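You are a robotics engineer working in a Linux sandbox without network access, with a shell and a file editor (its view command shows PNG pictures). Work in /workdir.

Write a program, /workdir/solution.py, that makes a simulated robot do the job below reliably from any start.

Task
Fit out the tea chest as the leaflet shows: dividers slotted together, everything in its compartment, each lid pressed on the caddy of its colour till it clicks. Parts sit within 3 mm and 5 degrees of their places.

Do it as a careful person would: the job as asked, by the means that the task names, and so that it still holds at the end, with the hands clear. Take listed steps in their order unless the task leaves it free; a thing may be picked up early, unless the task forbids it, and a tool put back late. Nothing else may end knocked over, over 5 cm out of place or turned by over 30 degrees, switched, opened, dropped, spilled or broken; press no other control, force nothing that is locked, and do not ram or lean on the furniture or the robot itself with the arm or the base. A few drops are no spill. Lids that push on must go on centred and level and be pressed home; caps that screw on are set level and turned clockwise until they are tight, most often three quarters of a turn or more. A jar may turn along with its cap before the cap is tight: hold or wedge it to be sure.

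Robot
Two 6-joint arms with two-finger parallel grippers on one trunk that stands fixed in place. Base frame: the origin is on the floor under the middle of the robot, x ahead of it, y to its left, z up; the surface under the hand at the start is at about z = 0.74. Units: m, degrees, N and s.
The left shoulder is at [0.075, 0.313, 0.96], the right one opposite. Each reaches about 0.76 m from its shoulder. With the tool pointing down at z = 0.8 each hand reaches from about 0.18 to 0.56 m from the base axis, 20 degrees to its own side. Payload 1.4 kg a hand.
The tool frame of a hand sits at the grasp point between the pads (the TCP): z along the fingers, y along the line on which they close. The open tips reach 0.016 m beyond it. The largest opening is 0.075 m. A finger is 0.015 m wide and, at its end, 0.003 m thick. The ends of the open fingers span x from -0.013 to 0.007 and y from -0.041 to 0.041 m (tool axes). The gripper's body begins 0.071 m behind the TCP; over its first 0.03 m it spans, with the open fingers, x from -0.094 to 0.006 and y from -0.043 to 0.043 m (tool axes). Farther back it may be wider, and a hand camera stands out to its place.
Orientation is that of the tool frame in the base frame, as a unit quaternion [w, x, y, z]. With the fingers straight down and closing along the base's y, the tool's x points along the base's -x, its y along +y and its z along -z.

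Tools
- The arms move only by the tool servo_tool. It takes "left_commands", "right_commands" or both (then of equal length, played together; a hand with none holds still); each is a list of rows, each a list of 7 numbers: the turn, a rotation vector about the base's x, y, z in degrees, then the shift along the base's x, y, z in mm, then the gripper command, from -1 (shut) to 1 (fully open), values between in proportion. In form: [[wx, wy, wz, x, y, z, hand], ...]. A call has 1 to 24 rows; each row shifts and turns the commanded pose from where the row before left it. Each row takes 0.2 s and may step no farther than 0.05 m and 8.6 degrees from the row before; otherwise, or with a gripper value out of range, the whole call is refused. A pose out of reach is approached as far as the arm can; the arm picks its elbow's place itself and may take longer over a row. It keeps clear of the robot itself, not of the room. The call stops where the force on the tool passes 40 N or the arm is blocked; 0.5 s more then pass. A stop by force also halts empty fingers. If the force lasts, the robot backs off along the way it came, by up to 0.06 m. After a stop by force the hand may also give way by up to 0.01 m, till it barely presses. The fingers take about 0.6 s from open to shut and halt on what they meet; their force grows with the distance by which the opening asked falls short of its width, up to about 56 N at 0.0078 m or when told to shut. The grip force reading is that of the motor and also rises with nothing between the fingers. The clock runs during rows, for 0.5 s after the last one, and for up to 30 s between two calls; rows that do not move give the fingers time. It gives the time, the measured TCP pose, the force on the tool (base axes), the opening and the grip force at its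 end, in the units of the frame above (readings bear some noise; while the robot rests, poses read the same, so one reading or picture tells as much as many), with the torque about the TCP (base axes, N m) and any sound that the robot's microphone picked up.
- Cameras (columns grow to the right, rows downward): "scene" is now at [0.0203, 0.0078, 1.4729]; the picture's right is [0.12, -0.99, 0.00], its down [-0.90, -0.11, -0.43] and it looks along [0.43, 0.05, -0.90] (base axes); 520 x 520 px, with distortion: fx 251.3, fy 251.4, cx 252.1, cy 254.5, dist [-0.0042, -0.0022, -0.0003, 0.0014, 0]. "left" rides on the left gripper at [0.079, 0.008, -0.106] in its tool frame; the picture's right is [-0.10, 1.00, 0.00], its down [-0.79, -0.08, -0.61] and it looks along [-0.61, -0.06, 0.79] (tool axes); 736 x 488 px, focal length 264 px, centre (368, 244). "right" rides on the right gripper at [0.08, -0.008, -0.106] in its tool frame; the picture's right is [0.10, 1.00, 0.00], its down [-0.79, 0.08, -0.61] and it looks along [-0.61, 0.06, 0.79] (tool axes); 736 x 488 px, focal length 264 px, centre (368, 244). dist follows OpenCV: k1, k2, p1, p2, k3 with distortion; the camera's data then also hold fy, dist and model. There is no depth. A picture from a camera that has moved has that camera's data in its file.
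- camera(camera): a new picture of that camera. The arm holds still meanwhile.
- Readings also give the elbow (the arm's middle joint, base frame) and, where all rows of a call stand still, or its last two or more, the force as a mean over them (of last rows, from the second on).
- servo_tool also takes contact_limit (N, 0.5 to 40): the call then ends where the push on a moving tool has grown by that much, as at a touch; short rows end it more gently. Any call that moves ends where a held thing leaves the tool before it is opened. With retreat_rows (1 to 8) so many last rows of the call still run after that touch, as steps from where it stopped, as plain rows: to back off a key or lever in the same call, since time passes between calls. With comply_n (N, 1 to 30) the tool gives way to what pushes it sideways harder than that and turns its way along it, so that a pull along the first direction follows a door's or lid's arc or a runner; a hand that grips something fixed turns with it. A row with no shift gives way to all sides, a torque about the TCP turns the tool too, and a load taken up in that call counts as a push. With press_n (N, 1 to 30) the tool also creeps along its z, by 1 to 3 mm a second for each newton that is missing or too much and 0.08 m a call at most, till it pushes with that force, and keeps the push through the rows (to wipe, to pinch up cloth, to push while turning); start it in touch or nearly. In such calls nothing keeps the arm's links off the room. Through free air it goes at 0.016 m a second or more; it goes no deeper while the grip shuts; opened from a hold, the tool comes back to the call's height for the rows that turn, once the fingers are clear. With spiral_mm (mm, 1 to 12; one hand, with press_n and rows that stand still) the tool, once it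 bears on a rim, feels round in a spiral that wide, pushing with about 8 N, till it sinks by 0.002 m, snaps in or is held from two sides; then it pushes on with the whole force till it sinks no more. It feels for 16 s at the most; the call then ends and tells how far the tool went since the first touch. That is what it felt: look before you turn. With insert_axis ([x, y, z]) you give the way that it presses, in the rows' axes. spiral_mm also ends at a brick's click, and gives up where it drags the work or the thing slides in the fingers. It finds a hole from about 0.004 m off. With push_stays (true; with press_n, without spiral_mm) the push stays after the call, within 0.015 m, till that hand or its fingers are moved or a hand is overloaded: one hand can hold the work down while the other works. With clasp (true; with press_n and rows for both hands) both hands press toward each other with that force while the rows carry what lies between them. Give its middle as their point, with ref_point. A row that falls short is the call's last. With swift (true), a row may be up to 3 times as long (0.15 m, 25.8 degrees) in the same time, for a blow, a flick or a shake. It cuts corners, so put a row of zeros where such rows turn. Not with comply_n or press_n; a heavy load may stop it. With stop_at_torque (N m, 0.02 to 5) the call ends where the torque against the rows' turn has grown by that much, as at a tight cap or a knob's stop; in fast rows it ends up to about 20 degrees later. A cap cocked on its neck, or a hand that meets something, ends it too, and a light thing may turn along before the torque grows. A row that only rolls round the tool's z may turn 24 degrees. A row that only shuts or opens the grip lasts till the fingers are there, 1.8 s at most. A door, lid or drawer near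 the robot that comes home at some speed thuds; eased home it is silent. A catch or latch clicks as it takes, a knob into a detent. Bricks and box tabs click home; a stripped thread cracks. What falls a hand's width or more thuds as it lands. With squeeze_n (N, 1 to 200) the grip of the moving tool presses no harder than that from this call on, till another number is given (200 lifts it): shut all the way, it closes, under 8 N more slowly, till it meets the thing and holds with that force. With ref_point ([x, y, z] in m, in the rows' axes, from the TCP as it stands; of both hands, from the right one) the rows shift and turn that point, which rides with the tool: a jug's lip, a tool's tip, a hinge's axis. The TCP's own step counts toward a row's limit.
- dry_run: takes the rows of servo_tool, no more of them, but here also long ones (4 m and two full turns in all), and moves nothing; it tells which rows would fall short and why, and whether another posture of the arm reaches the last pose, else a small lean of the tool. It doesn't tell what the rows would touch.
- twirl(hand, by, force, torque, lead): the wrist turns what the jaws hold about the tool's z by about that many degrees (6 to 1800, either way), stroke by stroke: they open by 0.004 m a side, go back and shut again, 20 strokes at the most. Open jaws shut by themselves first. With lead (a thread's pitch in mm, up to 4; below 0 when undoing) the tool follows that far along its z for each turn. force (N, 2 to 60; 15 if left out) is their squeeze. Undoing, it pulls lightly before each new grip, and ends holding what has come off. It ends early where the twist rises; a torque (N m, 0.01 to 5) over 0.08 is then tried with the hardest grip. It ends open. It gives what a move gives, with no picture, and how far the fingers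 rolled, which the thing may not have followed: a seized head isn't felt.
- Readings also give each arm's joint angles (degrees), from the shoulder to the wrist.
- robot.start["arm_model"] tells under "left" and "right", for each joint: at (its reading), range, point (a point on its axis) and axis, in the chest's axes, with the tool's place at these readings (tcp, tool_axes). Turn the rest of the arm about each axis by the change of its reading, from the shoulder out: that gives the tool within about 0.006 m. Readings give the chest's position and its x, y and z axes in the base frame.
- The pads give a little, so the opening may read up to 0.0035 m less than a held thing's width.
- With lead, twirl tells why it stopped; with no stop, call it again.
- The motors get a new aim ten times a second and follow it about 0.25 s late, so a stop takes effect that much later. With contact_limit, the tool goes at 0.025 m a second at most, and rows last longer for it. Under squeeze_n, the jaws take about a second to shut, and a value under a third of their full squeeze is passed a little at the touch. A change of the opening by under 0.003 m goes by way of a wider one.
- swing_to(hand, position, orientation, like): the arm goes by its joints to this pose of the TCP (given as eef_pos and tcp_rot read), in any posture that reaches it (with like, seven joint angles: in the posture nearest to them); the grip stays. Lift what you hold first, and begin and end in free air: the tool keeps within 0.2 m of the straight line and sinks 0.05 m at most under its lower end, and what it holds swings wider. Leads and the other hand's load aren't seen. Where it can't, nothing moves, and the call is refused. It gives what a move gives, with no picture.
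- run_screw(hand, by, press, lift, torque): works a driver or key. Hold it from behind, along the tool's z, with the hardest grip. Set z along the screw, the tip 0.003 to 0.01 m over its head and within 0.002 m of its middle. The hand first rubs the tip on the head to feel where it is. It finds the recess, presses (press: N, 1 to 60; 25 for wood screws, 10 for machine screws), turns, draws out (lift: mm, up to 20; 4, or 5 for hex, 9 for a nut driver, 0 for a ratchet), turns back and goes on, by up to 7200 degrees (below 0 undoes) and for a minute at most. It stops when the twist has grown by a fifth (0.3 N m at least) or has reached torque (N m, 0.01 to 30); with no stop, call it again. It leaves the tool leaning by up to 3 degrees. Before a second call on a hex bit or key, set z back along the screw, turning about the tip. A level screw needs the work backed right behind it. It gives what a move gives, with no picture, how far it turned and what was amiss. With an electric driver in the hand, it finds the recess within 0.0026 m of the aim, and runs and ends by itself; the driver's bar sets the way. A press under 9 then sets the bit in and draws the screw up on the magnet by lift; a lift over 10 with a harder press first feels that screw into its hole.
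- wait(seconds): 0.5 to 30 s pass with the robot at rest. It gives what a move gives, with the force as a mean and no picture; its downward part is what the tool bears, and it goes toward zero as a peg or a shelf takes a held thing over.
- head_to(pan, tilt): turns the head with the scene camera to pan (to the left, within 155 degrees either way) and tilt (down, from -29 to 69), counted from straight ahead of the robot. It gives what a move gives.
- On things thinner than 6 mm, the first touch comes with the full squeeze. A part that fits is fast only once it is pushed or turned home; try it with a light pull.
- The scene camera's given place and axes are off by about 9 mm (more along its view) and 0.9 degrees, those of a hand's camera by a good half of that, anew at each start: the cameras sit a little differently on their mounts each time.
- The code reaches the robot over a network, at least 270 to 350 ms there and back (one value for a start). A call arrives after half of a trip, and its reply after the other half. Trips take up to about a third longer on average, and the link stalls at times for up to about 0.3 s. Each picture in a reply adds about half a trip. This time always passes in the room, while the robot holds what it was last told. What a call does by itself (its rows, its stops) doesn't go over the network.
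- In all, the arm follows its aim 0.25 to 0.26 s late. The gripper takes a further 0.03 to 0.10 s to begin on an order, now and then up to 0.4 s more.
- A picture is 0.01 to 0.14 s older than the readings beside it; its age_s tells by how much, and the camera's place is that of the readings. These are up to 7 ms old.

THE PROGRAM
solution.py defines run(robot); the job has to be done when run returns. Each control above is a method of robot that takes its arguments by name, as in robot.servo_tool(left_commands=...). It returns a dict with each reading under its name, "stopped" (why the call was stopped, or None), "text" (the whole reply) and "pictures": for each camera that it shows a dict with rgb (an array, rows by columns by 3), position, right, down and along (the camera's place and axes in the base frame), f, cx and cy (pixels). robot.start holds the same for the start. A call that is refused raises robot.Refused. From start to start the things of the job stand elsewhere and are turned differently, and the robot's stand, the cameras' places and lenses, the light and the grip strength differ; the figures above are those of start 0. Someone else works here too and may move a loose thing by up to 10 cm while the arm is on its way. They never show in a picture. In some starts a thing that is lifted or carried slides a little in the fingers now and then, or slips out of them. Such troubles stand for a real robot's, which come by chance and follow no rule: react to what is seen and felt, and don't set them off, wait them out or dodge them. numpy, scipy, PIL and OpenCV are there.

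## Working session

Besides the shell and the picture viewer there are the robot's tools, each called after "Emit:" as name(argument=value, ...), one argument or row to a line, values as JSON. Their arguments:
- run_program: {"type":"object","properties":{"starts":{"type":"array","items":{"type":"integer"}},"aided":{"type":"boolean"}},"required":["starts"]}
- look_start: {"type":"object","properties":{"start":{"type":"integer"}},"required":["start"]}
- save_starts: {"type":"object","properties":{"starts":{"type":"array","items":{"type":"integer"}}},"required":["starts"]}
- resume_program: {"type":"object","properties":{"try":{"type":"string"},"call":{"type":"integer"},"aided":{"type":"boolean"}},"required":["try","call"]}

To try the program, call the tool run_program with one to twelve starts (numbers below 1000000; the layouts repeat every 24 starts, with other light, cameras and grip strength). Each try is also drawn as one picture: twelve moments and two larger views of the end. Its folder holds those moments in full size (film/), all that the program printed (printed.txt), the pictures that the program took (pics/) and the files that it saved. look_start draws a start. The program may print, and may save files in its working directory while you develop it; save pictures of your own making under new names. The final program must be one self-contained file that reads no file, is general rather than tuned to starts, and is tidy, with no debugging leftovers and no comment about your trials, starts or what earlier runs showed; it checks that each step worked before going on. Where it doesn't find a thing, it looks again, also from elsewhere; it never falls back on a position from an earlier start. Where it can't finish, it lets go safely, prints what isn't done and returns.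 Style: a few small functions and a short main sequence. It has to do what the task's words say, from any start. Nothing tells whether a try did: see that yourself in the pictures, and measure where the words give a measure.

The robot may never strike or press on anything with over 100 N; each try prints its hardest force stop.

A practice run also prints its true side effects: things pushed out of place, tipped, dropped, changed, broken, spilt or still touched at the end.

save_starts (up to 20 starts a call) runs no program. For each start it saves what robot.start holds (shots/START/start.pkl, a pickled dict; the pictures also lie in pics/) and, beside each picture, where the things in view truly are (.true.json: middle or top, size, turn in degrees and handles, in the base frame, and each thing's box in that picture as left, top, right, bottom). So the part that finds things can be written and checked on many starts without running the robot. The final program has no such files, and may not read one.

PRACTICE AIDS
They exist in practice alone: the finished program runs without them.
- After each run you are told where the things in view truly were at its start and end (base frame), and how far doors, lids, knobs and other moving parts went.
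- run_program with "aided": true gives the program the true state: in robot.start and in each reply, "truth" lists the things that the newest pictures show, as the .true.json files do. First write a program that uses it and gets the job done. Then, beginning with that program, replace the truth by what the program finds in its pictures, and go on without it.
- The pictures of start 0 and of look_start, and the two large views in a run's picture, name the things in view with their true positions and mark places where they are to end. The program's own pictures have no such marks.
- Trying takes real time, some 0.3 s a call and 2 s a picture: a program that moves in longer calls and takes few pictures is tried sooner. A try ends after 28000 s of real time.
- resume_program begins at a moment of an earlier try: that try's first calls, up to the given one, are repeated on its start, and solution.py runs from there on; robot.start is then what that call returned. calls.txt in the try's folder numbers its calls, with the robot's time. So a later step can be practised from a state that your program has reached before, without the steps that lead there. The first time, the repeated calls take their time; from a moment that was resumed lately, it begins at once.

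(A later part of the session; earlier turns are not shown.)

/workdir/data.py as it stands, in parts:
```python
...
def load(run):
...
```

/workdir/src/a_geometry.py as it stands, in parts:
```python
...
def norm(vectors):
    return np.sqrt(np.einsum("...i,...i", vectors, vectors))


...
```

```bash
cd /workdir && python3 - <<'E'
import pickle,numpy as np
np.set_printoptions(precision=1,suppress=True,linewidth=170)
R=pickle.load(open('/tmp/R.pkl','rb'))
C=np.array([r[3] for r in R]);S=np.array([r[4] for r in R]);Q=np.array([r[5] for r in R]);D=np.array([r[6] for r in R])
for r in R:
    if r[3][3]>68 and r[3][5]<-55: print(r[0],r[1],r[2],r[3],'%.1f'%r[4],r[5]-r[3],r[6][:3])
print()
for a,b in ((-5,1),(1,2),(2,4),(4,6),(6,9),(9,14),(14,20)):
    m=(S>=a)&(S<b)&(np.linalg.norm(D[:,:3],axis=1)<28); print(a,b,m.sum(),(Q-C)[m].mean(0),(Q-C)[m].std(0),np.linalg.norm(D[m,:3],axis=1).mean().round(1),np.linalg.norm(D[m,:3],axis=1).max().round(1) if m.any() else 0)
print((C[:,5]<-55).sum(), (C[:,5]<-80).sum(), (C[:,5]>80).sum())
E
```

```text
019_start35 left 40 [-14.3  52.1  41.8  75.9  87.6 -71.7] 15.4 [-0.1 -0.5  0.7 -0.4  0.3  0.2] [-1.3  1.5  1.2]
019_start35 left 65 [ 29.8  62.6  33.8  73.   73.4 -60.6] 7.8 [-0.1  0.5 -1.4  0.7  0.1  0.3] [1.6 0.4 1.9]
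019_start35 left 320 [  35.8   54.9   49.5   70.3  110.4 -101.6] 24.9 [-0.1  1.2 -0.3  0.5 -0.4  0.1] [-1.7  1.6 -9.7]
019_start35 left 332 [  35.4   55.3   49.9   68.3  112.9 -102.9] 25.5 [ 0.1  0.1  0.2 -0.2 -0.1  0.2] [-0.5 -0.9 -1.4]
019_start35 left 456 [ 49.7  47.3  53.4  68.6  76.9 -76.9] 30.6 [-0.4 -0.4  0.3 -0.   0.1 -0.1] [2.4 3.2 1.4]
019_start35 left 778 [  4.3  42.8  59.4  75.2  87.  -87.9] 40.4 [-0.5 -0.1  0.3 -0.4  0.1  0.1] [ 0.  4. -1.]
019_start35 left 787 [ 24.4  56.2  44.2  69.2  99.4 -89.2] 18.1 [-0.4 -0.   0.8 -0.8 -0.3 -0.2] [ 0.9  2.7 -3.9]
019_start35 left 835 [ 27.6  52.6  54.9  68.3 106.5 -76.2] 32.9 [-0.5 -0.   0.6 -0.7  0.1 -0.6] [ 2.1  3.5 -2.1]
019_start35 left 849 [  2.9  37.1  63.1  69.7  99.4 -59.8] 47.1 [-0.5  0.2 -0.1 -0.5 -0.4  0. ] [ 1.9  3.  -1.6]
019_start35 right 49 [ -9.6  39.5  56.8  78.7  76.3 -57.3] 35.9 [-0.  -0.5  0.5 -0.4  0.2  0.3] [-0.5 -0.7  1.7]
019_start35 right 726 [ 23.8  42.7  52.4  72.3  81.8 -61.2] 29.0 [-0.   0.5 -0.2  0.   0.4 -0.1] [ 1.  -1.4 -3.2]
019_start35 right 862 [  4.2  50.1  51.9  72.3  99.8 -62.5] 28.4 [-0.1  0.8 -0.5  0.3 -0.3 -0.2] [-0.3 -0.1 -4.5]
019_start36 right 47 [-22.1  35.9  63.7  75.6  80.5 -74.5] 48.3 [ 0.1  0.6 -0.3  0.1 -0.   0.3] [ 1.   0.7 -3.2]
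019_start36 right 49 [  5.7  50.4  46.2  78.1  96.9 -59.4] 20.6 [ 0.2 -0.7  0.9 -0.7 -0.2 -0.3] [0.4 1.7 1.9]
019_start36 right 65 [  9.6  39.8  58.   78.7  63.6 -76.5] 38.0 [-0.1  0.4  0.4 -0.4  0.3  0.4] [ 0.3 -1.4 -4.5]
019_start37 left 30 [  0.2  44.4  61.   72.9  96.3 -89.5] 43.1 [-0.3 -0.4  0.6 -0.1 -0.2 -0. ] [-1.9  1.8  0.2]
019_start37 right 66 [  9.8  42.8  52.9  79.3  64.6 -74.3] 29.8 [ 0.1  0.   1.1 -0.7  0.5  0.4] [-1.3 -0.5 -5.3]
019_start48 left 419 [ 63.7  63.9  35.3  69.9  78.8 -69.2] 9.1 [-0.1 -0.1 -0.2  0.1  0.   0.3] [1.5 0.2 2.3]
019_start48 right 49 [ 17.6  55.   46.7  77.2 110.  -60.7] 21.2 [ 0.1 -0.4  0.2 -0.5  0.1  0.4] [1.2 1.4 2.1]
019_start48 right 51 [ -3.5  22.7  80.8  70.3 102.8 -80.2] 85.7 [-0.1  0.3 -0.   0.3  0.3  0.1] [-1.5 -1.  -1.4]
019_start48 right 53 [ -9.7  36.2  61.3  73.   77.6 -55.1] 43.7 [ 0.3 -0.1 -0.2 -0.2  0.5 -0.2] [1.9 0.3 2.2]
019_start49 right 45 [ -5.2  42.3  58.   70.3  98.7 -72. ] 38.0 [-0.1  0.5 -1.1  0.3 -0.2  0.5] [ 2.2 -0.2  1. ]
019_start51 right 47 [ -6.   42.9  56.5  75.2  97.3 -77. ] 35.5 [ 0.1  0.1  0.3 -0.2  0.1  0.1] [-0.3  0.3 -1.6]
019_start51 right 48 [ -6.   42.9  56.5  75.2  97.3 -77. ] 35.5 [ 0.1  0.1  0.2 -0.1  0.1  0.2] [-0.3  0.6 -1.5]
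019_start51 right 54 [  7.7  26.7  73.8  78.4 103.3 -78.6] 69.3 [ 0.1  0.1  0.1 -0.1 -0.1  0.2] [-0.1  0.9 -1.2]
019_start51 right 106 [ -4.1  52.   48.7  74.6  40.  -83.4] 23.8 [-0.3 -0.3 -0.1  0.2  0.  -0.1] [ 0.  -2.5  2.8]
019_start53 left 32 [-27.3  32.4  71.5  73.6  88.8 -55. ] 64.2 [-0.1 -0.  -0.2 -0.   0.1 -0.3] [0.1 1.6 1. ]
019_start53 left 65 [ 24.3  52.4  53.   70.   84.7 -70.1] 29.9 [-0.  -0.9  1.3 -0.9  0.2  0.3] [-0.5  1.   1.2]
019_start53 right 51 [ 12.3  26.6  78.7  74.8 101.6 -88.4] 80.7 [ 0.4 -0.   0.4 -0.4 -0.   0.1] [-0.1  2.5 -1.5]
019_start74 left 247 [ 28.5  30.   85.   69.3  64.7 -89. ] 96.6 [-0.2 -0.1 -0.1  0.5  0.3 -0. ] [-0.3  2.5  1.1]
019_start74 right 68 [ 12.   43.3  61.4  68.9  65.8 -79.1] 43.9 [-0.1  0.8 -0.8  0.9  0.4 -0.2] [-0.1 -2.  -2.5]
019_start76 right 356 [-14.8  52.1  49.3  73.3  83.4 -84.2] 24.7 [-0.1 -0.8  1.5 -1.3 -0.3 -0. ] [-0.  -0.4  0. ]
019_start76 right 381 [ -6.5  58.6  36.5  79.1  74.8 -63.4] 10.1 [-0.  -0.9  1.1 -0.6  0.1  0.1] [-0.5 -0.4  2.6]
019_start76 right 390 [  1.3  53.7  37.5  80.3  92.5 -62.4] 11.0 [-0.1 -0.8  1.1 -0.7 -0.3  0.1] [-0.3  0.4  1.4]
019_start76 right 392 [-10.9  42.9  53.   75.8  79.9 -79.6] 29.9 [ 0.2 -0.1  1.  -0.4  0.4  0.1] [-2.1  0.7 -3.8]
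019_start76 right 414 [ -7.5  48.7  54.9  72.6  91.  -83. ] 33.0 [-0.1 -0.4  0.3 -0.1 -0.3  0.1] [-0.4  0.4  1.6]
019_start76 right 416 [  8.7  45.   58.3  73.8  96.8 -87.3] 38.4 [ 0.1  0.1  0.7 -0.4 -0.1  0.1] [-1.4  0.8 -4.2]
019_start76 right 756 [  5.7  47.7  54.1  69.7 102.  -67.3] 31.7 [ 0.3 -1.   1.2 -0.6 -0.2  0.7] [-2.   2.7  2.2]
019_start76 right 758 [-16.5  48.7  41.6  79.4  70.  -85.9] 15.1 [ 0.3 -1.2  1.9 -1.2  0.4  0.4] [-1.   1.8  1.4]
019_start76 right 764 [ -3.9  60.1  37.5  79.8 108.3 -74.7] 11.0 [ 0.2 -1.7  2.6 -1.6 -0.2  0.4] [-0.6  2.4  2.5]
019_start76 right 779 [ -0.4  45.6  64.5  68.6  99.4 -57.1] 49.7 [ 0.1  0.1  0.5 -0.1 -0.4  0.2] [-2.   1.7 -3.3]
019_start76 right 784 [ -4.9  47.7  35.4  79.8  75.  -58.6] 9.1 [ 0.1 -0.1  1.1 -0.6  0.1  0.3] [-0.6  0.3 -3.9]
019_start76 right 810 [  6.   60.4  39.1  74.1 100.3 -62.4] 12.6 [ 0.1 -1.4  2.1 -1.2 -0.4  0.3] [-1.3  1.7  2.3]
019_start76 right 822 [ -6.6  52.1  45.3  71.   79.2 -59.7] 19.4 [-0.  -1.1  1.3 -0.6  0.   0.3] [-1.5 -0.2  2.9]
019_start82 left 32 [-10.8  47.2  66.6  68.8 104.2 -90.1] 53.9 [-0.1 -0.7  0.6 -0.4 -0.3 -0. ] [-0.4 -0.6  2.2]
019_start82 left 62 [ 27.1  61.7  36.5  71.9  67.4 -62.1] 10.1 [-0.1 -0.8  0.7  0.1  0.1  0.2] [-0.8  2.   4.1]
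019_start82 right 23 [  8.6  57.   41.3  77.7  48.7 -65.1] 14.8 [ 0.2 -1.4  1.9 -1.3  0.2  0.6] [-1.2  1.   2.6]
019_start82 right 121 [ -3.2  49.1  53.7  72.4  42.3 -79.2] 31.0 [-0.3  1.2 -3.1  2.4  0.1 -0.1] [ 1.6 -2.5  3.7]
020_start28 left 8 [  14.1   49.8   61.1   68.3   45.2 -105.5] 43.5 [ 0.2 -0.3  0.1 -0.3  0.4  0.4] [ 0.4 -0.2  1.5]
020_start28 right 43 [ -4.9  41.8  59.   70.8  98.2 -73.2] 39.7 [-0.1 -0.3  0.   0.2 -0.2  0.2] [-1.2  0.1  2. ]
020_start47 right 44 [ -4.9  42.2  58.5  74.5 101.6 -72.3] 38.9 [-0.2 -0.3 -0.3  0.7 -0.3 -0.1] [-1.9 -0.5  2.9]
020_start47 right 46 [ -2.3  43.7  71.3  76.6 111.5 -82.2] 63.7 [-0.1 -0.3 -0.2  0.1 -0.3  0.2] [0.9 0.2 2.4]
020_start52 right 43 [ -4.8  42.1  58.3  71.7  98.5 -73.3] 38.5 [ 0.1 -0.3  0.6 -0.3 -0.3  0.5] [-1.2  1.6 -1.1]
020_start71 right 43 [ -4.8  42.3  59.   73.8 101.8 -72.4] 39.7 [-0.3 -0.4  0.4  0.1 -0.5  0. ] [-2.1 -0.7  0.8]
021_start100 right 44 [ -5.   42.   58.6  71.4  97.9 -73.6] 39.0 [-0.  -0.2 -0.   0.2 -0.1  0.4] [-0.8  0.2  1.4]
021_start100 right 734 [ 19.3  28.   86.5  73.1  79.4 -57.7] 100.4 [-0.1 -0.6  0.9 -0.3  0.1  0.1] [-2.5 -2.  -0.1]
021_start54 left 10 [ 10.   50.   57.   72.3  39.1 -97.9] 36.3 [ 0.1 -0.4  0.1 -0.3  0.4  0.4] [ 0.5 -0.3  2.1]
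021_start54 left 34 [ 20.3  38.6  55.5  72.9 102.4 -92. ] 33.9 [-0.1  0.3  0.2 -0.1 -0.2  0.4] [-0.5  0.8 -4.2]
021_start54 right 53 [-24.2  34.5  74.4  71.8  97.3 -84.6] 70.5 [ 0.1  0.3 -0.4 -0.  -0.2  0.1] [ 2.1  0.  -0.7]
021_start54 right 63 [  4.7  38.7  59.9  80.   67.  -88.3] 41.2 [ 0.   0.9 -0.3 -0.1  0.6  0.2] [ 1.2 -1.4 -5.2]
021_start54 right 64 [  5.7  61.6  36.3  80.5  67.1 -87.3] 9.9 [-0.2 -0.9  1.6 -1.2  0.3 -0.3] [ 1.2 -2.8  0.5]
021_start54 right 67 [  5.1  61.2  47.1  70.6  66.7 -88.5] 21.7 [ 0.1  0.  -0.1  0.2  0.5 -0.1] [-0.2 -0.4  0.3]
021_start54 right 70 [  4.5  61.1  47.4  70.   65.  -88.8] 22.1 [-0.   0.1 -0.6  1.   0.5 -0.3] [-1.3 -1.8  1.2]
021_start54 right 71 [  4.4  60.5  48.8  68.7  64.5 -88.7] 23.9 [ 0.1  0.6 -0.9  0.9  0.7 -0.4] [-1.  -1.6 -1.7]
021_start54 right 72 [  4.3  60.   49.2  68.5  64.3 -88.6] 24.5 [ 0.1  0.8 -0.4  0.4  0.6 -0.2] [-1.7 -1.  -5.4]
021_start54 right 73 [  4.2  59.8  49.   68.9  64.4 -88.8] 24.1 [ 0.1  0.2  0.4 -0.2  0.5 -0.3] [-1.  -0.6 -3.5]
021_start54 right 74 [  4.3  60.2  48.1  69.7  64.5 -88.7] 23.0 [ 0.   0.2 -0.3  0.3  0.3 -0.5] [-0.2 -0.5 -0.4]
021_start54 right 75 [  4.4  60.2  48.5  69.4  64.6 -88.6] 23.5 [-0.1  0.1 -0.   0.1  0.3 -0.5] [-0.2 -1.8 -1.1]
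021_start54 right 83 [  5.1  58.5  44.9  73.4  64.4 -87.8] 19.0 [-0.1  0.3  0.5 -0.6  0.4 -0.2] [ 0.1 -1.9 -5.3]
021_start60 left 32 [ -0.4  43.9  62.   74.3  95.5 -88.8] 45.1 [ 0.1 -0.2 -0.  -0.1  0.2  0.3] [ 0.6 -0.4  1.8]
021_start60 left 34 [  8.3  38.4  66.6  71.2  87.6 -66.8] 54.0 [-0.2  0.9 -0.8  0.5  0.  -0.1] [ 0.8  1.4 -2.6]
021_start60 right 48 [ -5.3  38.6  64.1  71.   97.6 -72. ] 48.9 [-0.1 -0.7  1.  -0.5 -0.2  0.1] [-1.8  0.2  0.4]
021_start60 right 65 [  9.1  41.2  55.   80.3  62.4 -76.5] 33.1 [-0.   0.4  0.4 -0.2  0.4  0.1] [-0.5 -1.4 -5.2]
021_start70 left 30 [-19.9  35.7  65.1  69.7  88.6 -75. ] 50.9 [-0.1 -0.1 -0.1  1.1  0.3  0.3] [-4.6 -0.5  0.7]
021_start70 left 32 [-21.   59.3  36.5  76.4  92.1 -71.5] 10.1 [ 0.3  1.8 -2.1  2.2 -0.1 -0. ] [-2.5 -3.9 -6.4]
021_start70 left 64 [ 17.   56.5  45.7  77.1  70.  -68.3] 19.9 [-0.3 -0.4  0.4  0.3  0.1 -0.1] [-1.3  3.3  2. ]
021_start70 left 67 [ 17.4  57.2  53.6  68.5  70.5 -67.5] 30.9 [-0.2 -0.2 -0.5  0.8 -0.2 -0.4] [0.4 1.4 4. ]
021_start70 left 84 [ 17.2  55.2  51.1  72.2  70.8 -67.6] 27.1 [-0.2  0.4  0.2  0.1 -0.1 -0.2] [-1.7  1.6 -4.4]
021_start70 right 47 [  5.5  46.   49.8  78.7  84.4 -94.7] 25.4 [-0.1 -0.4  0.5 -0.6  0.1  0.3] [ 1.  -1.   1.4]
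021_start70 right 49 [ 27.8  50.8  47.3  71.3  92.4 -57.4] 21.9 [ 0.1 -0.6  1.1 -0.5 -0.2 -0.3] [-1.9  0.3 -0.3]
021_start73 left 271 [ 59.6  42.4  79.4  72.6 131.1 -63.1] 82.4 [-0.4 -0.5  0.2 -0.4 -0.2 -0.1] [1.7 1.  1.5]
021_start73 right 44 [ -5.5  41.7  58.8  70.1  98.4 -72.3] 39.4 [-0.  -0.4  0.6 -0.3 -0.2  0.2] [-1.1  0.5 -0.1]
021_start80 right 43 [ -4.9  41.6  59.1  70.9 100.2 -73.7] 39.8 [-0.1 -0.8  1.4 -0.5 -0.3  0.1] [-2.9  0.6 -1. ]
021_start80 right 68 [ 11.4  43.   61.9  68.6  65.4 -77.5] 44.9 [ 0.2  0.4 -0.5  0.5  0.4 -0.1] [-0.7  0.3 -1.1]
021_start83 left 63 [ 29.7  62.4  34.   72.6  72.8 -60.6] 8.0 [-0.3 -1.2  1.9 -0.9  0.1  0.1] [0.1 3.4 1.4]
021_start83 left 387 [ 49.7  48.5  50.2  70.8  86.  -72.9] 25.9 [-0.3 -0.5 -0.1  0.4 -0.2 -0.4] [0.7 1.7 4. ]
021_start83 left 388 [ 65.8  64.1  36.1  69.8  85.1 -83.4] 9.8 [-0.  -1.   1.4 -0.3 -0.1  0. ] [-1.   1.9  2.7]
021_start83 right 43 [ -4.8  41.6  59.5  70.2  98.9 -76.2] 40.5 [-0.2  0.2 -0.9  0.4 -0.3  0.1] [ 1.7 -0.7  2.1]
021_start83 right 45 [  6.   45.1  56.8  74.6  97.6 -55.5] 36.0 [-0.2  0.8 -2.3  1.2  0.1 -0.5] [ 4.  -1.5  4.2]
021_start83 right 93 [ -3.3  48.2  55.   68.7  41.5 -82. ] 33.0 [-0.1 -0.4 -0.4  0.5  0.1  0.2] [-0.3 -1.1  4.8]
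021_start87 left 501 [  4.   29.6  70.1  70.2  79.1 -79.5] 61.0 [ 0.1  0.7 -1.1  0.7  0.4  0.3] [1.4 0.4 0.4]
021_start87 left 532 [ 18.9  44.3  54.2  70.6 107.1 -61.3] 31.8 [-0.2 -0.9  1.1 -0.9  0.1  0.1] [-0.1  2.4  2.2]
021_start87 left 666 [  6.6  37.7  66.   72.7  89.  -89.1] 52.6 [-0.3  0.8 -2.   0.6  0.2  0.3] [5.2 2.7 2.9]
021_start87 left 699 [ 16.1  39.1  54.6  76.5 106.8 -70.6] 32.4 [-0.1  0.8 -1.3  0.6  0.1  0.3] [1.9 0.2 0.3]
021_start87 left 745 [ 18.   51.6  50.7  72.3 101.6 -59.2] 26.5 [ 0.2 -0.1 -0.6  0.3 -0.1  0.8] [ 0.1 -2.1  3.3]
021_start87 left 782 [  6.1  55.9  51.9  73.5 107.7 -63.8] 28.3 [ 0.1  0.8 -1.9  1.  -0.1  0.5] [ 2.2 -1.5  1.2]
021_start87 left 835 [  9.8  55.9  52.   71.  107.5 -81.2] 28.4 [ 0.2 -0.1 -1.   0.5 -0.1  0.7] [ 1.8 -2.3  5. ]
021_start87 left 853 [  7.9  25.4  82.4  69.9  94.6 -78.9] 89.9 [ 0.1  1.2 -1.  -0.4  0.4  0.7] [ 5.  -0.4 -2.9]
021_start87 left 855 [ 33.5  40.5  55.7  73.3 108.5 -88.8] 34.2 [-0.2  0.6 -1.4  0.5  0.1  0.7] [2.6 0.1 2. ]
021_start87 left 883 [ 23.3  44.5  58.6  77.6 102.  -82.8] 39.0 [-0.   0.3 -1.5  0.5  0.   0.4] [ 3.2 -1.2  4.1]
021_start87 left 997 [ 23.3  42.1  53.8  76.2  99.6 -78.5] 31.2 [-0.3  1.5 -3.5  1.3  0.   0.7] [ 6.  -0.4  4.2]
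021_start87 left 1030 [ 11.1  39.2  58.1  69.1  84.6 -74.2] 38.2 [ 0.1  1.7 -2.5  1.1  0.3  0.7] [ 3.9 -1.2 -1.6]
021_start87 left 1190 [ 45.8  19.   90.8  69.3 108.4 -66.4] 112.3 [-1.   0.8 -0.5 -0.3 -0.1 -1.2] [ 6.4  2.4 -2.6]
021_start87 left 1214 [ 14.3  42.6  51.2  75.5  84.5 -81.6] 27.3 [-0.2  1.8 -4.1  1.6 -0.1 -0.1] [7.3 0.1 5.2]
021_start87 left 1216 [ 32.1  35.7  76.4  74.2  83.5 -68.9] 75.2 [-0.6  0.9 -1.3  0.4 -0.  -0.7] [ 5.1  1.4 -1.2]
021_start87 left 1240 [ 24.2  50.9  44.9  68.8  97.4 -62. ] 18.9 [-0.3  2.4 -4.9  2.   0.1 -0.1] [7.5 0.2 2.5]
021_start87 left 1260 [  2.1  31.5  72.2  74.   82.4 -57.8] 65.7 [-0.3  2.2 -4.4  1.9  0.3 -0.3] [9.5 2.7 3.8]
021_start87 left 1338 [ 27.2  47.2  54.4  71.1 110.6 -55.2] 32.0 [-0.5  2.2 -4.6  1.8 -0.1 -0.2] [9.1 0.2 3. ]
021_start87 left 1513 [ 13.3  28.7  72.5  73.8  93.4 -89.2] 66.3 [-0.1  2.6 -3.7  1.3 -0.4  0.1] [ 8.6 -2.  -1.8]
021_start87 left 1515 [ 33.7  37.1  61.1  74.1 108.1 -82.1] 43.4 [-1.1  3.1 -6.4  2.6 -0.5 -1.2] [13.6 -0.   5.4]
021_start91 right 57 [  5.7  48.1  49.8  72.2  97.2 -63.5] 25.3 [-0.  -0.6  0.8 -0.4 -0.2  0.3] [-1.2  0.3  1.1]
021_start91 right 67 [  8.7  53.5  39.4  77.   58.4 -80.9] 12.9 [ 0.1  0.2 -0.  -0.3  0.2  0.1] [ 1.3  0.2 -1.3]
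021_start95 left 10 [  9.6  49.1  51.9  68.8  47.  -86. ] 28.3 [-0.1  0.  -0.4 -0.  -0.   0.1] [1.4 0.2 1.7]
021_start95 left 11 [  9.6  49.1  51.9  68.8  47.  -86. ] 28.3 [-0.   0.2 -0.4  0.2 -0.1 -0. ] [0.5 0.  0.3]
021_start95 left 411 [ -2.6  34.4  71.3  72.4 100.4 -70.8] 63.7 [-0.  -0.2  1.5 -1.5 -0.1 -0. ] [-0.2  0.  -4.9]
021_start95 left 540 [  5.5  49.8  42.   77.8 105.  -88.6] 15.6 [ 0.2 -0.2  0.6 -0.2  0.2  0.3] [-1.1 -1.5 -0.8]
021_start95 left 611 [  9.5  40.7  57.5  74.1 109.5 -79.9] 37.1 [ 0.1 -0.   0.6 -0.4 -0.4  0. ] [-0.8 -1.3 -3.4]
021_start95 left 647 [ -1.   34.1  63.1  69.7  95.9 -82.6] 47.1 [-0.2  0.4 -0.4  0.5 -0.4 -0.3] [-0.4  0.7 -1.6]
021_start95 left 682 [  6.   49.6  47.   70.8  94.6 -79.2] 21.6 [-0.2 -0.6  0.7 -0.4 -0.2  0.2] [-0.9  1.4  1.8]
021_start95 left 688 [ 18.7  37.8  55.8  77.   71.4 -56.8] 34.3 [ 0.1  0.2 -0.4  0.4  0.   0. ] [-0.7 -0.8 -0.1]
021_start95 left 788 [ 11.   48.8  51.   68.6 107.  -90.4] 26.9 [-0.2 -0.9  0.6  0.3 -0.2  0. ] [-2.6  1.6  4.5]
021_start95 right 43 [ -5.1  41.5  60.   73.2 101.5 -72.3] 41.5 [ 0.1 -0.6  0.9  0.4 -0.1  0.6] [-4.9  2.1  0.3]
021_start95 right 429 [  3.   45.4  65.1  69.4 107.6 -79.4] 50.9 [ 0.1 -0.6  0.8 -0.1 -0.1  0.3] [-2.5  1.4  0.9]
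021_start95 right 435 [ 12.6  49.9  52.4  79.6 101.2 -84.5] 29.0 [-0.  -0.8  1.5 -1.2 -0.1  0.2] [-0.7 -0.  -0.8]
021_start95 right 437 [ -8.   48.7  54.5  75.2  93.8 -81.1] 32.2 [ 0.  -0.7  1.9 -1.1  0.5 -0.3] [-2.4 -0.7 -2.5]
021_start95 right 595 [  6.   60.2  39.9  76.8 103.1 -61. ] 13.4 [ 0.3 -1.   1.  -0.  -0.2  0.5] [-2.7  2.6  3.7]
021_start95 right 626 [ -1.3  42.9  48.1  78.4  82.9 -74.5] 23.1 [ 0.1 -0.7  2.2 -1.5  0.5  0.4] [-1.5 -0.5 -4.5]
021_start95 right 627 [ -0.5  42.5  48.3  78.6  82.2 -80.5] 23.3 [ 0.   0.   0.8 -0.5  0.3  0.5] [-1.  -0.6 -3.7]
021_start95 right 629 [ -0.1  47.9  60.6  74.9 111.7 -73.1] 42.6 [ 0.1 -0.2 -0.2  0.  -0.3  0.1] [1.1 2.  1.9]
021_start95 right 709 [  4.3  59.3  37.8  78.5 100.5 -66.1] 11.3 [ 0.  -1.6  2.7 -1.4 -0.3  0.2] [-2.2  0.8  1.4]
021_start95 right 762 [ -3.3  44.3  57.8  68.7  92.2 -72.3] 37.7 [ 0.2 -0.9  1.7 -0.5  0.8  0.6] [-4.4 -0.1 -0. ]
021_start95 right 848 [  6.1  55.8  51.4  68.8 111.2 -73.9] 27.6 [ 0.1 -0.9  2.2 -1.5  0.   0.1] [-1.8  0.8 -2.1]
021_start95 right 1148 [ 12.4  24.5  77.3  71.9  87.6 -60.4] 77.3 [ 0.6  0.2  0.6 -0.6  0.3 -0. ] [-0.6  3.4 -3.8]
023_start104 left 13 [ 45.4  38.9  67.9  72.   88.8 -89. ] 56.4 [ 0.  -0.3  0.2 -0.4 -0.3  0.3] [-0.3 -1.1  1.3]
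023_start104 right 69 [ 11.5  43.3  53.5  77.1  65.5 -77.3] 30.7 [ 0.   0.2 -0.   0.3  0.2  0.1] [-1.4 -0.8 -1.9]
023_start105 left 61 [ 28.4  58.6  40.2  68.9  69.2 -61.3] 13.7 [-0.1  0.3  0.6 -0.3  0.1  0.2] [-1.2  2.  -6. ]
023_start105 right 43 [ -6.2  40.8  60.7  68.7  97.7 -69.4] 42.7 [-0.  -0.4  0.4 -0.1 -0.3  0.3] [-1.   0.7  1.2]
023_start105 right 45 [ -3.3  42.6  72.1  72.4 107.8 -79.5] 65.5 [-0.  -0.5  0.5 -0.6 -0.2  0.5] [0.1 0.5 0.6]
023_start105 right 109 [ -4.6  48.8  53.9  68.7  39.8 -75.4] 31.3 [-0.4 -0.7  1.2 -0.5  0.2 -0.2] [-1.7 -3.8 -0.3]
023_start110 left 32 [ -5.6  33.4  62.9  68.5  90.7 -73.4] 46.7 [-0.1  0.5 -0.4  0.6  0.3 -0.2] [-0.8  1.6 -2.2]
023_start110 right 27 [ 13.9  57.8  46.7  74.5  46.6 -94.1] 21.2 [ 0.2 -0.2  0.1 -0.4  0.3  0.5] [0.6 0.7 0.8]
023_start110 right 43 [  6.4  45.   56.8  73.5  99.3 -55.2] 35.9 [-0.4 -0.6  0.8 -0.4 -0.4 -0.1] [-1.2 -2.3  1. ]
023_start110 right 45 [ -4.8  39.1  62.5  69.3 100.3 -75.3] 46.1 [-0.2  0.5 -0.2  0.3 -0.3 -0. ] [-0.9 -0.7 -3.6]
023_start110 right 90 [ -3.2  47.8  55.3  68.5  42.3 -81.2] 33.6 [ 0.  -0.3  0.1 -0.1  0.2  0.3] [ 0.  -0.1  1.8]
023_start111 left 888 [ 25.6  29.6  67.1  73.7  59.  -66.6] 55.0 [ 0.   0.4  0.2 -0.1 -0.  -0.4] [-0.1 -0.2 -4.2]
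023_start111 right 66 [ 12.   40.7  57.7  73.6  65.8 -80.3] 37.5 [ 0.1  0.9 -0.9  0.6  0.5  0.3] [ 0.8 -0.7 -3.3]
023_start111 right 711 [ 36.7  48.2  54.1  74.5  94.5 -97.2] 31.7 [-0.1  0.1 -0.1  0.2 -0.5  0.2] [-0.9  0.2 -0.6]
023_start111 right 712 [ 36.7  48.3  57.6  71.   94.5 -97.1] 37.4 [-0.1  0.3 -0.5  0.9 -0.5  0.1] [-1.7 -0.7 -0.3]
023_start115 left 10 [ 10.3  49.8  56.7  75.6  35.8 -97. ] 35.8 [ 0.1 -0.4  0.3 -0.1  0.2  0.3] [-0.6 -0.1  1.4]
023_start115 right 65 [  8.3  48.5  41.5  80.4  58.7 -80.8] 15.0 [-0.1  0.3  0.5 -1.1  0.3 -0.1] [ 3.5 -1.  -4.8]
023_start115 right 621 [ 32.9  58.2  35.3  81.1  94.  -95.3] 9.1 [-0.1 -0.8  1.7 -2.3 -0.6  0.3] [ 3.   3.  -0.8]
023_start115 right 622 [  33.7   63.3   28.6   82.1   94.4 -100.6] 4.3 [ 0.1 -1.6  4.3 -4.7 -0.7 -0.2] [ 4.2  6.9 -4.6]
023_start115 right 624 [  33.6   71.8   19.4   86.8   93.7 -100. ] 0.6 [ -0.1  -4.5   8.1 -13.1  -0.6  -0.4] [28.6 20.3  9.5]
023_start115 right 625 [  33.6   71.8   19.4   86.8   93.7 -100. ] 0.6 [ -0.   -4.2   7.2 -13.   -0.8  -0.4] [29.5 22.2 10.5]
023_start115 right 627 [ 33.9  71.1  24.2  88.9  94.2 -99.8] 2.1 [ -0.2  -1.9   3.7 -13.7  -0.7  -0.3] [38.8 26.5  2.5]
023_start115 right 628 [  33.9   70.9   24.1   92.    94.  -100. ] 2.1 [ -0.1  -3.    8.4 -14.7  -0.3  -0.2] [ 29.9  20.  -11.7]
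023_start115 right 629 [ 33.9  69.   33.4  85.2  94.7 -99.5] 7.6 [-0.2 -0.9  0.8 -7.2 -0.9 -0.9] [23.4 16.9  1.7]
023_start115 right 630 [ 34.8  52.8  49.6  85.9  94.3 -99. ] 25.1 [-0.2 -0.2  2.  -3.8 -0.5 -0.5] [ 6.4  4.2 -9. ]
023_start115 right 631 [ 34.8  52.8  49.6  85.9  94.3 -99. ] 25.1 [-0.2 -0.2  2.  -3.8 -0.5 -0.5] [ 6.4  4.2 -9. ]
023_start119 left 8 [  14.2   50.9   59.6   70.8   42.7 -100.3] 40.8 [ 0.1 -0.4  0.4 -0.6  0.2  0.2] [ 0.5 -0.2  1.1]
023_start119 left 372 [ -1.9  43.7  48.4  75.5 100.3 -81. ] 23.4 [ 0.4 -0.9  1.2 -0.6  0.1  0.5] [-1.6 -3.2  1.9]
023_start119 left 388 [ 13.5  54.3  42.4  76.3 104.2 -59.2] 16.1 [ 0.1 -0.9  1.5 -0.7 -0.1  0.4] [-2.3 -1.1  0.2]
023_start119 right 43 [ -5.   42.1  58.8  74.  101.4 -71.9] 39.4 [-0.2 -0.2  0.1 -0.1 -0.3  0.4] [-0.5 -1.   0.6]
023_start119 right 45 [ -2.4  43.4  71.2  77.2 111.5 -82.2] 63.6 [-0.1 -0.6  0.7 -0.7 -0.2 -0.1] [0.1 0.2 0.7]
023_start119 right 51 [-21.3  34.8  75.6  72.6 111.2 -77.3] 73.3 [ 0.1  0.3 -0.2  0.4 -0.3  0.4] [-0.6  1.7 -1.2]
023_start124 left 32 [ -1.7  35.7  70.2  73.5  82.4 -55.1] 61.3 [ 0.1  0.6 -0.3 -0.4  0.3 -0.2] [ 3.   0.4 -2.6]
023_start124 left 34 [ 26.   63.3  33.9  75.6 108.5 -72.7] 7.9 [ 0.1 -0.2  0.6 -0.6 -0.1  0.1] [ 0.1 -1.5 -0.9]
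023_start124 left 325 [  5.6  61.4  41.9  74.  108.7 -82. ] 15.4 [ 0.1  0.2 -1.2  0.8 -0.2  0.3] [ 0.8 -1.5  3.4]
023_start124 right 194 [  5.5  38.8  62.6  68.   91.7 -76.2] 46.2 [ 0.1 -1.   1.3 -1.   0.2  0.2] [-0.5  0.6  2. ]
023_start78 left 10 [  9.9  49.4  57.7  71.7  39.  -97.8] 37.5 [-0.1 -0.4  0.1 -0.1  0.2  0.3] [0.4 0.9 2.2]
023_start78 right 65 [  4.5  33.8  65.1  79.5  67.6 -88.1] 51.0 [-0.1  0.4  0.  -0.1  0.5  0. ] [ 0.3 -2.1 -3.1]
023_start78 right 66 [  5.7  61.4  37.   79.7  67.7 -87. ] 10.5 [-0.1  0.4 -1.   0.3  0.4 -0.3] [ 2.5 -1.9  1.2]
023_start78 right 69 [  5.9  59.3  49.1  69.   68.1 -87.8] 24.4 [-0.2  0.6  0.2 -0.2  0.2  0.1] [-1.4 -2.2 -5.8]
023_start78 right 72 [  6.1  59.9  47.9  69.4  67.6 -87.8] 22.7 [-0.2 -0.2  0.9 -0.6  0.7 -0. ] [-0.6 -3.5 -2.9]
023_start78 right 73 [  5.8  60.4  47.3  69.9  67.  -87.8] 21.9 [-0.2 -0.4  0.7 -0.6  0.5  0.1] [ 0.1 -2.9 -0.1]
023_start78 right 74 [  5.7  60.7  47.3  69.9  67.  -87.9] 21.9 [-0.  -0.6  0.5 -0.5  0.5  0.2] [ 1.  -1.5  2.4]
023_start78 right 75 [  5.6  60.9  47.5  69.8  67.1 -87.9] 22.2 [ 0.  -0.5  0.9 -0.7  0.4  0. ] [-0.  -0.9  0.3]
023_start78 right 76 [  5.5  60.9  47.4  69.8  67.1 -87.8] 22.0 [ 0.1 -0.6  1.1 -0.7  0.4  0.1] [-0.8 -0.4  0.2]
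023_start78 right 77 [  5.5  61.   47.2  69.8  67.2 -87.9] 21.8 [ 0.2 -0.5  0.7 -0.4  0.5  0.1] [-0.2  0.5  0.9]
023_start78 right 78 [  5.4  60.9  47.5  69.6  67.1 -87.8] 22.2 [ 0.2 -0.4  0.6 -0.6  0.6 -0. ] [ 0.7 -0.2  0.9]
023_start78 right 79 [  5.5  60.8  47.6  69.7  67.  -87.8] 22.3 [ 0.1 -0.3  0.2 -0.3  0.5 -0. ] [ 1.2 -0.4  1.4]
023_start78 right 80 [  5.6  60.7  47.9  69.6  67.1 -87.8] 22.7 [-0.  -0.  -0.2 -0.1  0.4 -0.2] [ 1.6 -1.3  0.9]
023_start78 right 84 [  6.4  60.2  47.6  69.7  68.  -86.5] 22.3 [-0.2  0.4  0.5 -0.5 -0.1 -0.6] [-0.4 -1.7 -6. ]
023_start78 right 87 [  6.4  60.1  47.5  69.5  68.1 -86.3] 22.2 [-0.2  0.5 -0.2  0.2 -0.2 -0.5] [-0.6 -1.7 -3.7]
023_start78 right 88 [  6.3  59.9  48.   69.1  68.2 -86.4] 22.8 [-0.2  0.8 -0.8  0.7 -0.3 -0.4] [-0.8 -0.7 -3.1]
023_start78 right 89 [  6.2  59.7  48.5  68.6  68.4 -86.6] 23.5 [-0.1  0.2  0.7 -0.3 -0.2 -0.1] [-2.3 -0.7 -4.5]
023_start78 right 90 [  6.1  60.2  47.6  69.1  68.3 -86.8] 22.3 [ 0.  -0.4  1.7 -0.9 -0.1  0.1] [-3.   0.2 -3.8]
023_start78 right 91 [  6.   60.7  46.6  69.8  68.2 -87. ] 21.0 [-0.  -0.9  1.7 -1.3 -0.1  0.2] [-0.5  0.   0.1]
023_start78 right 92 [  6.   61.2  46.2  70.4  68.1 -87.1] 20.6 [-0.1 -0.4  0.7 -0.5  0.3  0. ] [ 0.5 -2.   0.6]
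023_start78 right 93 [  6.3  60.9  47.   69.9  67.9 -87. ] 21.6 [-0.1 -0.2  0.3 -0.1  0.4 -0.2] [ 0.  -1.9  0.4]
023_start78 right 97 [  6.9  60.7  46.5  70.1  69.3 -86. ] 20.9 [-0.2  0.3  0.6 -0.4  0.  -0.2] [-1.3 -2.1 -5.4]
023_start78 right 100 [  6.9  60.6  46.5  69.8  69.2 -86. ] 21.0 [-0.1  0.3 -0.   0.2  0.3 -0.2] [-1.2 -1.6 -2.7]
023_start78 right 101 [  6.6  60.4  47.2  69.3  68.9 -86.1] 21.8 [-0.1  0.3  0.3  0.1  0.3 -0.2] [-2.2 -2.5 -4. ]
023_start78 right 102 [  6.7  60.4  47.2  69.1  68.9 -86.1] 21.9 [-0.1  0.4  0.3 -0.   0.5 -0. ] [-1.8 -2.3 -4.5]
023_start78 right 110 [  6.1  59.5  43.1  74.4  68.3 -86.7] 16.9 [ 0.1  0.7  0.2 -0.3  0.3  0. ] [-0.9 -0.  -6.7]
023_start94 left 30 [-20.   34.9  66.   69.   88.  -74.9] 52.6 [-0.1 -0.4  0.4  0.5  0.2  0.1] [-3.9 -0.3  0.8]
023_start94 left 62 [ 17.1  56.4  45.7  76.8  70.  -67.2] 19.9 [-0.1 -0.4  0.3  0.3  0.2 -0.3] [-0.9  2.2  2.1]
023_start94 left 65 [ 17.4  57.8  52.4  70.   71.3 -67.9] 29.1 [-0.2  0.1 -0.4  0.5 -0.5 -0.2] [0.2 0.6 1.4]
023_start94 left 68 [ 16.8  56.9  54.1  68.4  70.6 -68. ] 31.7 [ 0.   0.7 -0.7  0.7 -0.2 -0.2] [-1.2 -0.5 -2.6]
023_start94 left 71 [ 16.4  55.8  54.8  68.   69.6 -68.1] 32.8 [ 0.2  0.6 -0.   0.2  0.4 -0. ] [-2.1  0.5 -5.2]
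023_start94 left 79 [ 16.1  54.7  52.3  71.4  69.3 -68.3] 28.9 [ 0.1  0.8 -0.1  0.1  0.3  0.1] [-1.7  0.7 -6.3]
023_start94 left 533 [ 54.8  54.9  53.5  75.3  69.2 -96. ] 30.8 [-0.1 -0.3 -0.1  0.2 -0.2 -0.2] [ 0.7 -0.3  3. ]
023_start94 right 45 [  5.6  45.9  50.1  79.   84.5 -95. ] 25.7 [-0.1  0.2 -0.7 -0.  -0.   0.1] [ 2.5 -0.5  1.6]
023_start94 right 47 [ 13.7  22.2  84.4  72.  102.9 -84.8] 94.8 [-0.1  0.6 -0.6  0.9 -0.3 -0.3] [-0.9 -0.3 -1.4]
023_start94 right 49 [ 28.   50.6  47.8  70.5  92.4 -57.2] 22.6 [-0.3 -0.1 -0.1 -0.2 -0.1 -0.5] [ 2.2 -1.6  1.4]
023_start98 right 63 [ 11.8  43.4  53.3  77.2  65.3 -79.6] 30.5 [ 0.1  0.5 -0.1 -0.1  0.4  0.2] [ 0.9 -0.4 -3.7]

-5 1 0 [nan nan nan nan nan nan] [nan nan nan nan nan nan] nan 0
1 2 5 [ 0.1 -1.4  2.  -1.   0.1 -0. ] [0.1 0.7 1.6 0.9 0.1 0.1] 6.1 12.6
2 4 31 [ 0.1 -1.1  1.1  0.1  0.   0.1] [0.1 1.4 2.5 1.4 0.2 0.1] 5.5 9.8
4 6 38 [-0.  -0.4  1.3 -0.  -0.1 -0.1] [0.2 0.8 1.4 1.3 0.3 0.2] 7.7 15.4
6 9 131 [-0.  -0.4  0.7 -0.2 -0.  -0.1] [0.2 0.7 1.2 0.9 0.3 0.2] 4.8 26.1
9 14 410 [-0.  -0.2  0.3 -0.1 -0.  -0.1] [0.2 0.7 1.3 0.8 0.3 0.3] 4.1 19.7
14 20 794 [-0.  -0.1  0.3 -0.1  0.  -0. ] [0.2 0.6 1.1 0.7 0.3 0.2] 4.4 21.8
1122 346 331<stdin>:9: RuntimeWarning: Mean of empty slice.
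numpy/_core/_methods.py:136: RuntimeWarning: invalid value encountered in divide
  ret = um.true_divide(
numpy/_core/_methods.py:222: RuntimeWarning: Degrees of freedom <= 0 for slice
  ret = _var(a, axis=axis, dtype=dtype, out=out, ddof=ddof,
numpy/_core/_methods.py:180: RuntimeWarning: invalid value encountered in divide
  arrmean = um.true_divide(arrmean, div, out=arrmean,
numpy/_core/_methods.py:211: RuntimeWarning: invalid value encountered in divide
  ret = um.true_divide(
numpy/_core/_methods.py:144: RuntimeWarning: invalid value encountered in scalar divide
  ret = ret.dtype.type(ret / rcount)
```

```bash
cd /workdir && grep -H "  move " runs/02[13]*/out.txt | sed -E 's/  +/ /g' | awk -F'[][]' '{split($4,a," "); d=sqrt(a[1]*a[1]+a[2]*a[2]+a[3]*a[3]); n++; if (d>14) print d, $0} END {print n}' | cut -c1-150; awk '{n=substr($1,2)+0} n>=694&&n<=716' runs/023_start110/out.txt | grep -v TRUTH | sed -E "s/  +/ /g; s/\[ /[/g" | cut -c1-130
```

```text
14.769 runs/021_start54/out.txt:[727 p208 t1254] move left 24 miss [ -6.28 3.54 -12.89 1.38 1.33 0.01] F [-0.2, -0.6, -0.3]
17.0438 runs/021_start70/out.txt:[37 p16 t79] move left 7 miss [12.3 4.75 10.8 1.6 -1.02 -0.13] F [0.8, -0.2, 1.3]
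18.7439 runs/021_start70/out.txt:[654 p185 t1216] move left 4 miss [ -4.96 2.91 -17.84 1.09 1.8 -0.01] F [1.2, 1.0, -2.9]
14.2313 runs/021_start70/out.txt:[731 p199 t1309] move left 4 miss [ -6.04 3.47 -12.41 1.23 2.08 -0.08] F [0.6, -0.5, -1.7]
52.377 runs/021_start70/out.txt:[927 p243 t1677] move left 14 miss [-3.81 52.23 -0.93 10.58 1.29 3.07] F [-1.8, 7.9, 3.2]
40.7784 runs/021_start70/out.txt:[929 p243 t1681] move left 9 miss [ 1.37 -40.53 -4.28 -8.27 -0.36 -3.02] F [1.9, -0.9, -0.2]
15.8761 runs/021_start70/out.txt:[963 p251 t1732] move left 4 miss [ -4.21 3.29 -14.95 0.96 1.84 -0.06] F [-1.0, 0.5, -1.9]
15.218 runs/021_start70/out.txt:[985 p255 t1759] move left 4 miss [ -5.98 5.4 -12.91 1.6 2.02 -0.12] F [0.1, -0.6, -1.8]
20.9531 runs/021_start70/out.txt:[1022 p259 t1811] move left 8 miss [ -5.81 5.08 -19.48 1.62 1.97 -0.24] F [0.6, -0.1, -0.4]
15.807 runs/021_start73/out.txt:[263 p97 t525] move left 8 miss [ -0.96 0.75 -15.76 -0.36 -0.93 -0.71] F [0.0, -0.8, -1.2]
14.2292 runs/021_start80/out.txt:[273 p91 t522] move right 31 miss [ -6.75 -2.37 -12.3 -0.53 2.35 0.03] F [0.3, 0.2, 1.3]
14.3953 runs/021_start83/out.txt:[596 p162 t1057] move left 22 miss [ -6.45 3.72 -12.32 1.36 1.44 0.16] F [-0.1, -0.7, -1.9]
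14.767 runs/021_start91/out.txt:[390 p120 t695] move right 3 miss [ 4.91 1.8 13.81 0.81 -1.49 0.08] F [-4.9, -1.2, 0.2]
15.3846 runs/021_start91/out.txt:[431 p130 t755] move right 4 miss [ -6.14 -3.15 -13.75 -0.99 2.31 0.11] F [-1.1, -0.3, 0.2]
14.2475 runs/021_start91/out.txt:[447 p132 t781] move right 5 miss [ -6.05 -4.01 -12.26 -1.49 2.99 -0.57] F [0.0, -0.6, -1.0]
14.731 runs/021_start91/out.txt:[769 p202 t1357] move left 27 miss [ -6.95 5.34 -11.84 1.65 1.49 -0.46] F [-1.4, -0.2, 1.0]
30.5561 runs/023_start115/out.txt:[625 p178 t1138] move right 3 miss [22.62 16.92 11.65 4.81 -5.98 -0.2 ] F [-13.0, -9.3, -4.6]
25.1608 runs/023_start115/out.txt:[631 p179 t1146] move right 8 miss [-20.15 -12.04 -9.06 -3.39 4.7 -0.27] F [3.5, 1.8, -1.5]
5985
[694 p194 t1120] nudge [0.45 0.15 -1.78 -0.21 0.08 -0.18]
[694 p194 t1120] release [0.69 0.08 1.23 -0.21 -0.07 -0.19] [0.35 -0.11]
[696 p194 t1124] move left 4 miss [-0.3 -1.39 0.22 -0.2 -0.02 0.45] F [0.5, -0.3, -1.2]
[697 p195 t1124] chest left [0.16 -0.23 -1.5 -0.51 0.41 -0.09] q 0.90 shown 0.33 [0.34 0.33 0.37 0.14 0.15 0.12]
[697 p195 t1124] standing white jar [-28.06 -55.88 8. 0.04 -0.03 -39.14] q 0.66 0.75 shown 0.76
[697 p195 t1124] DONE white jar at y = -56 mm 1 0.13
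[697 p195 t1124] PLAN [('white jar', 'left', 16.7), ('white jar', 'right', inf)]
[699 p195 t1132] move left 26 miss [-1.44 3.84 1.29 0.24 -0.12 0.5 ] F [-6.7, -2.2, -0.2]
[700 p196 t1132] sight white jar [-1.2 -3.83 -1.39 0.17 1.48 3.27] q 0.68 0.94 shown 0.82 [0.47 0.34 0.36 0.2 0.25 2.82]
[700 p196 t1132] take white jar left 16.94 tilt 59.04 60.00 at [705.82 546.67 737.28 0.77 1.3 11.1 ]
[701 p196 t1134] move left 4 miss [3.95 -5.02 3.2 0.2 -0.45 -0.54] F [-3.1, -0.4, 1.6]
[702 p197 t1134] sight white jar [-0.51 -0.95 0.21 -0.46 -1.02 0.81] q 0.80 0.61 shown 0.92 [0.36 0.32 0.32 0.18 0.19 1.99]
[704 p197 t1137] nudge [-3.68 -7.01 -15.83 -0.73 1.65 -0.84]
[704 p197 t1137] SETBACK something holds the left hand up
[705 p197 t1139] move left 6 miss [-2.06 -0.5 -2.6 -0.13 0.33 0.08] F [-0.4, -0.4, -0.8]
[705 p197 t1139] PLAN [('white jar', 'left', 17.9), ('white jar', 'right', inf)]
[706 p197 t1142] move left 5 miss [0.74 1.17 3.73 -0.16 -0.48 -0.2 ] F [-3.1, -1.9, 0.5]
[707 p198 t1142] sight white jar [1.84 2.09 -0.67 1.06 -1.18 2.79] q 0.73 0.90 shown 0.73 [0.47 0.36 0.35 0.26 0.23 2. ]
[707 p198 t1142] take white jar left 17.70 tilt 55.96 55.00 at [707.14 547.81 736.81 1.01 -1.1 28.5 ]
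[708 p198 t1144] move left 4 miss [0.18 0.55 -0.26 -0.03 0.27 0.13] F [-2.9, -0.9, 0.4]
[709 p199 t1144] sight white jar [-1.72 -1.99 0.73 -1.3 1.16 -0.98] q 0.80 0.53 shown 0.92 [0.36 0.33 0.32 0.19 0.19 2.4 ]
[710 p199 t1146] move left 4 miss [0.07 0.01 2.12 0.31 -0.29 0.2 ] F [0.1, -0.7, 0.6]
[711 p199 t1148] gripped white jar 40.00 [0.85 0.2 1.11 0.07 -0.66 -0.06]
[711 p199 t1148] destination False [373.48 31.83 740. -0. 0. -40. ] tilt 55.66 margin 27.80
[713 p199 t1157] move left 33 miss [-4.6 2.12 -8.07 0.74 1.35 -0.19] F [-0.4, 0.6, 0.6]
[714 p199 t1158] nudge [-1.14 1.04 -3.21 0.36 0.46 0. ]
[715 p199 t1160] lean left miss [1.09 -0.66 2.99 -0.45 -0.32 0.16] F [-0.5, 0.9, 0.4] [0.08, 0.08, 0.03]
```

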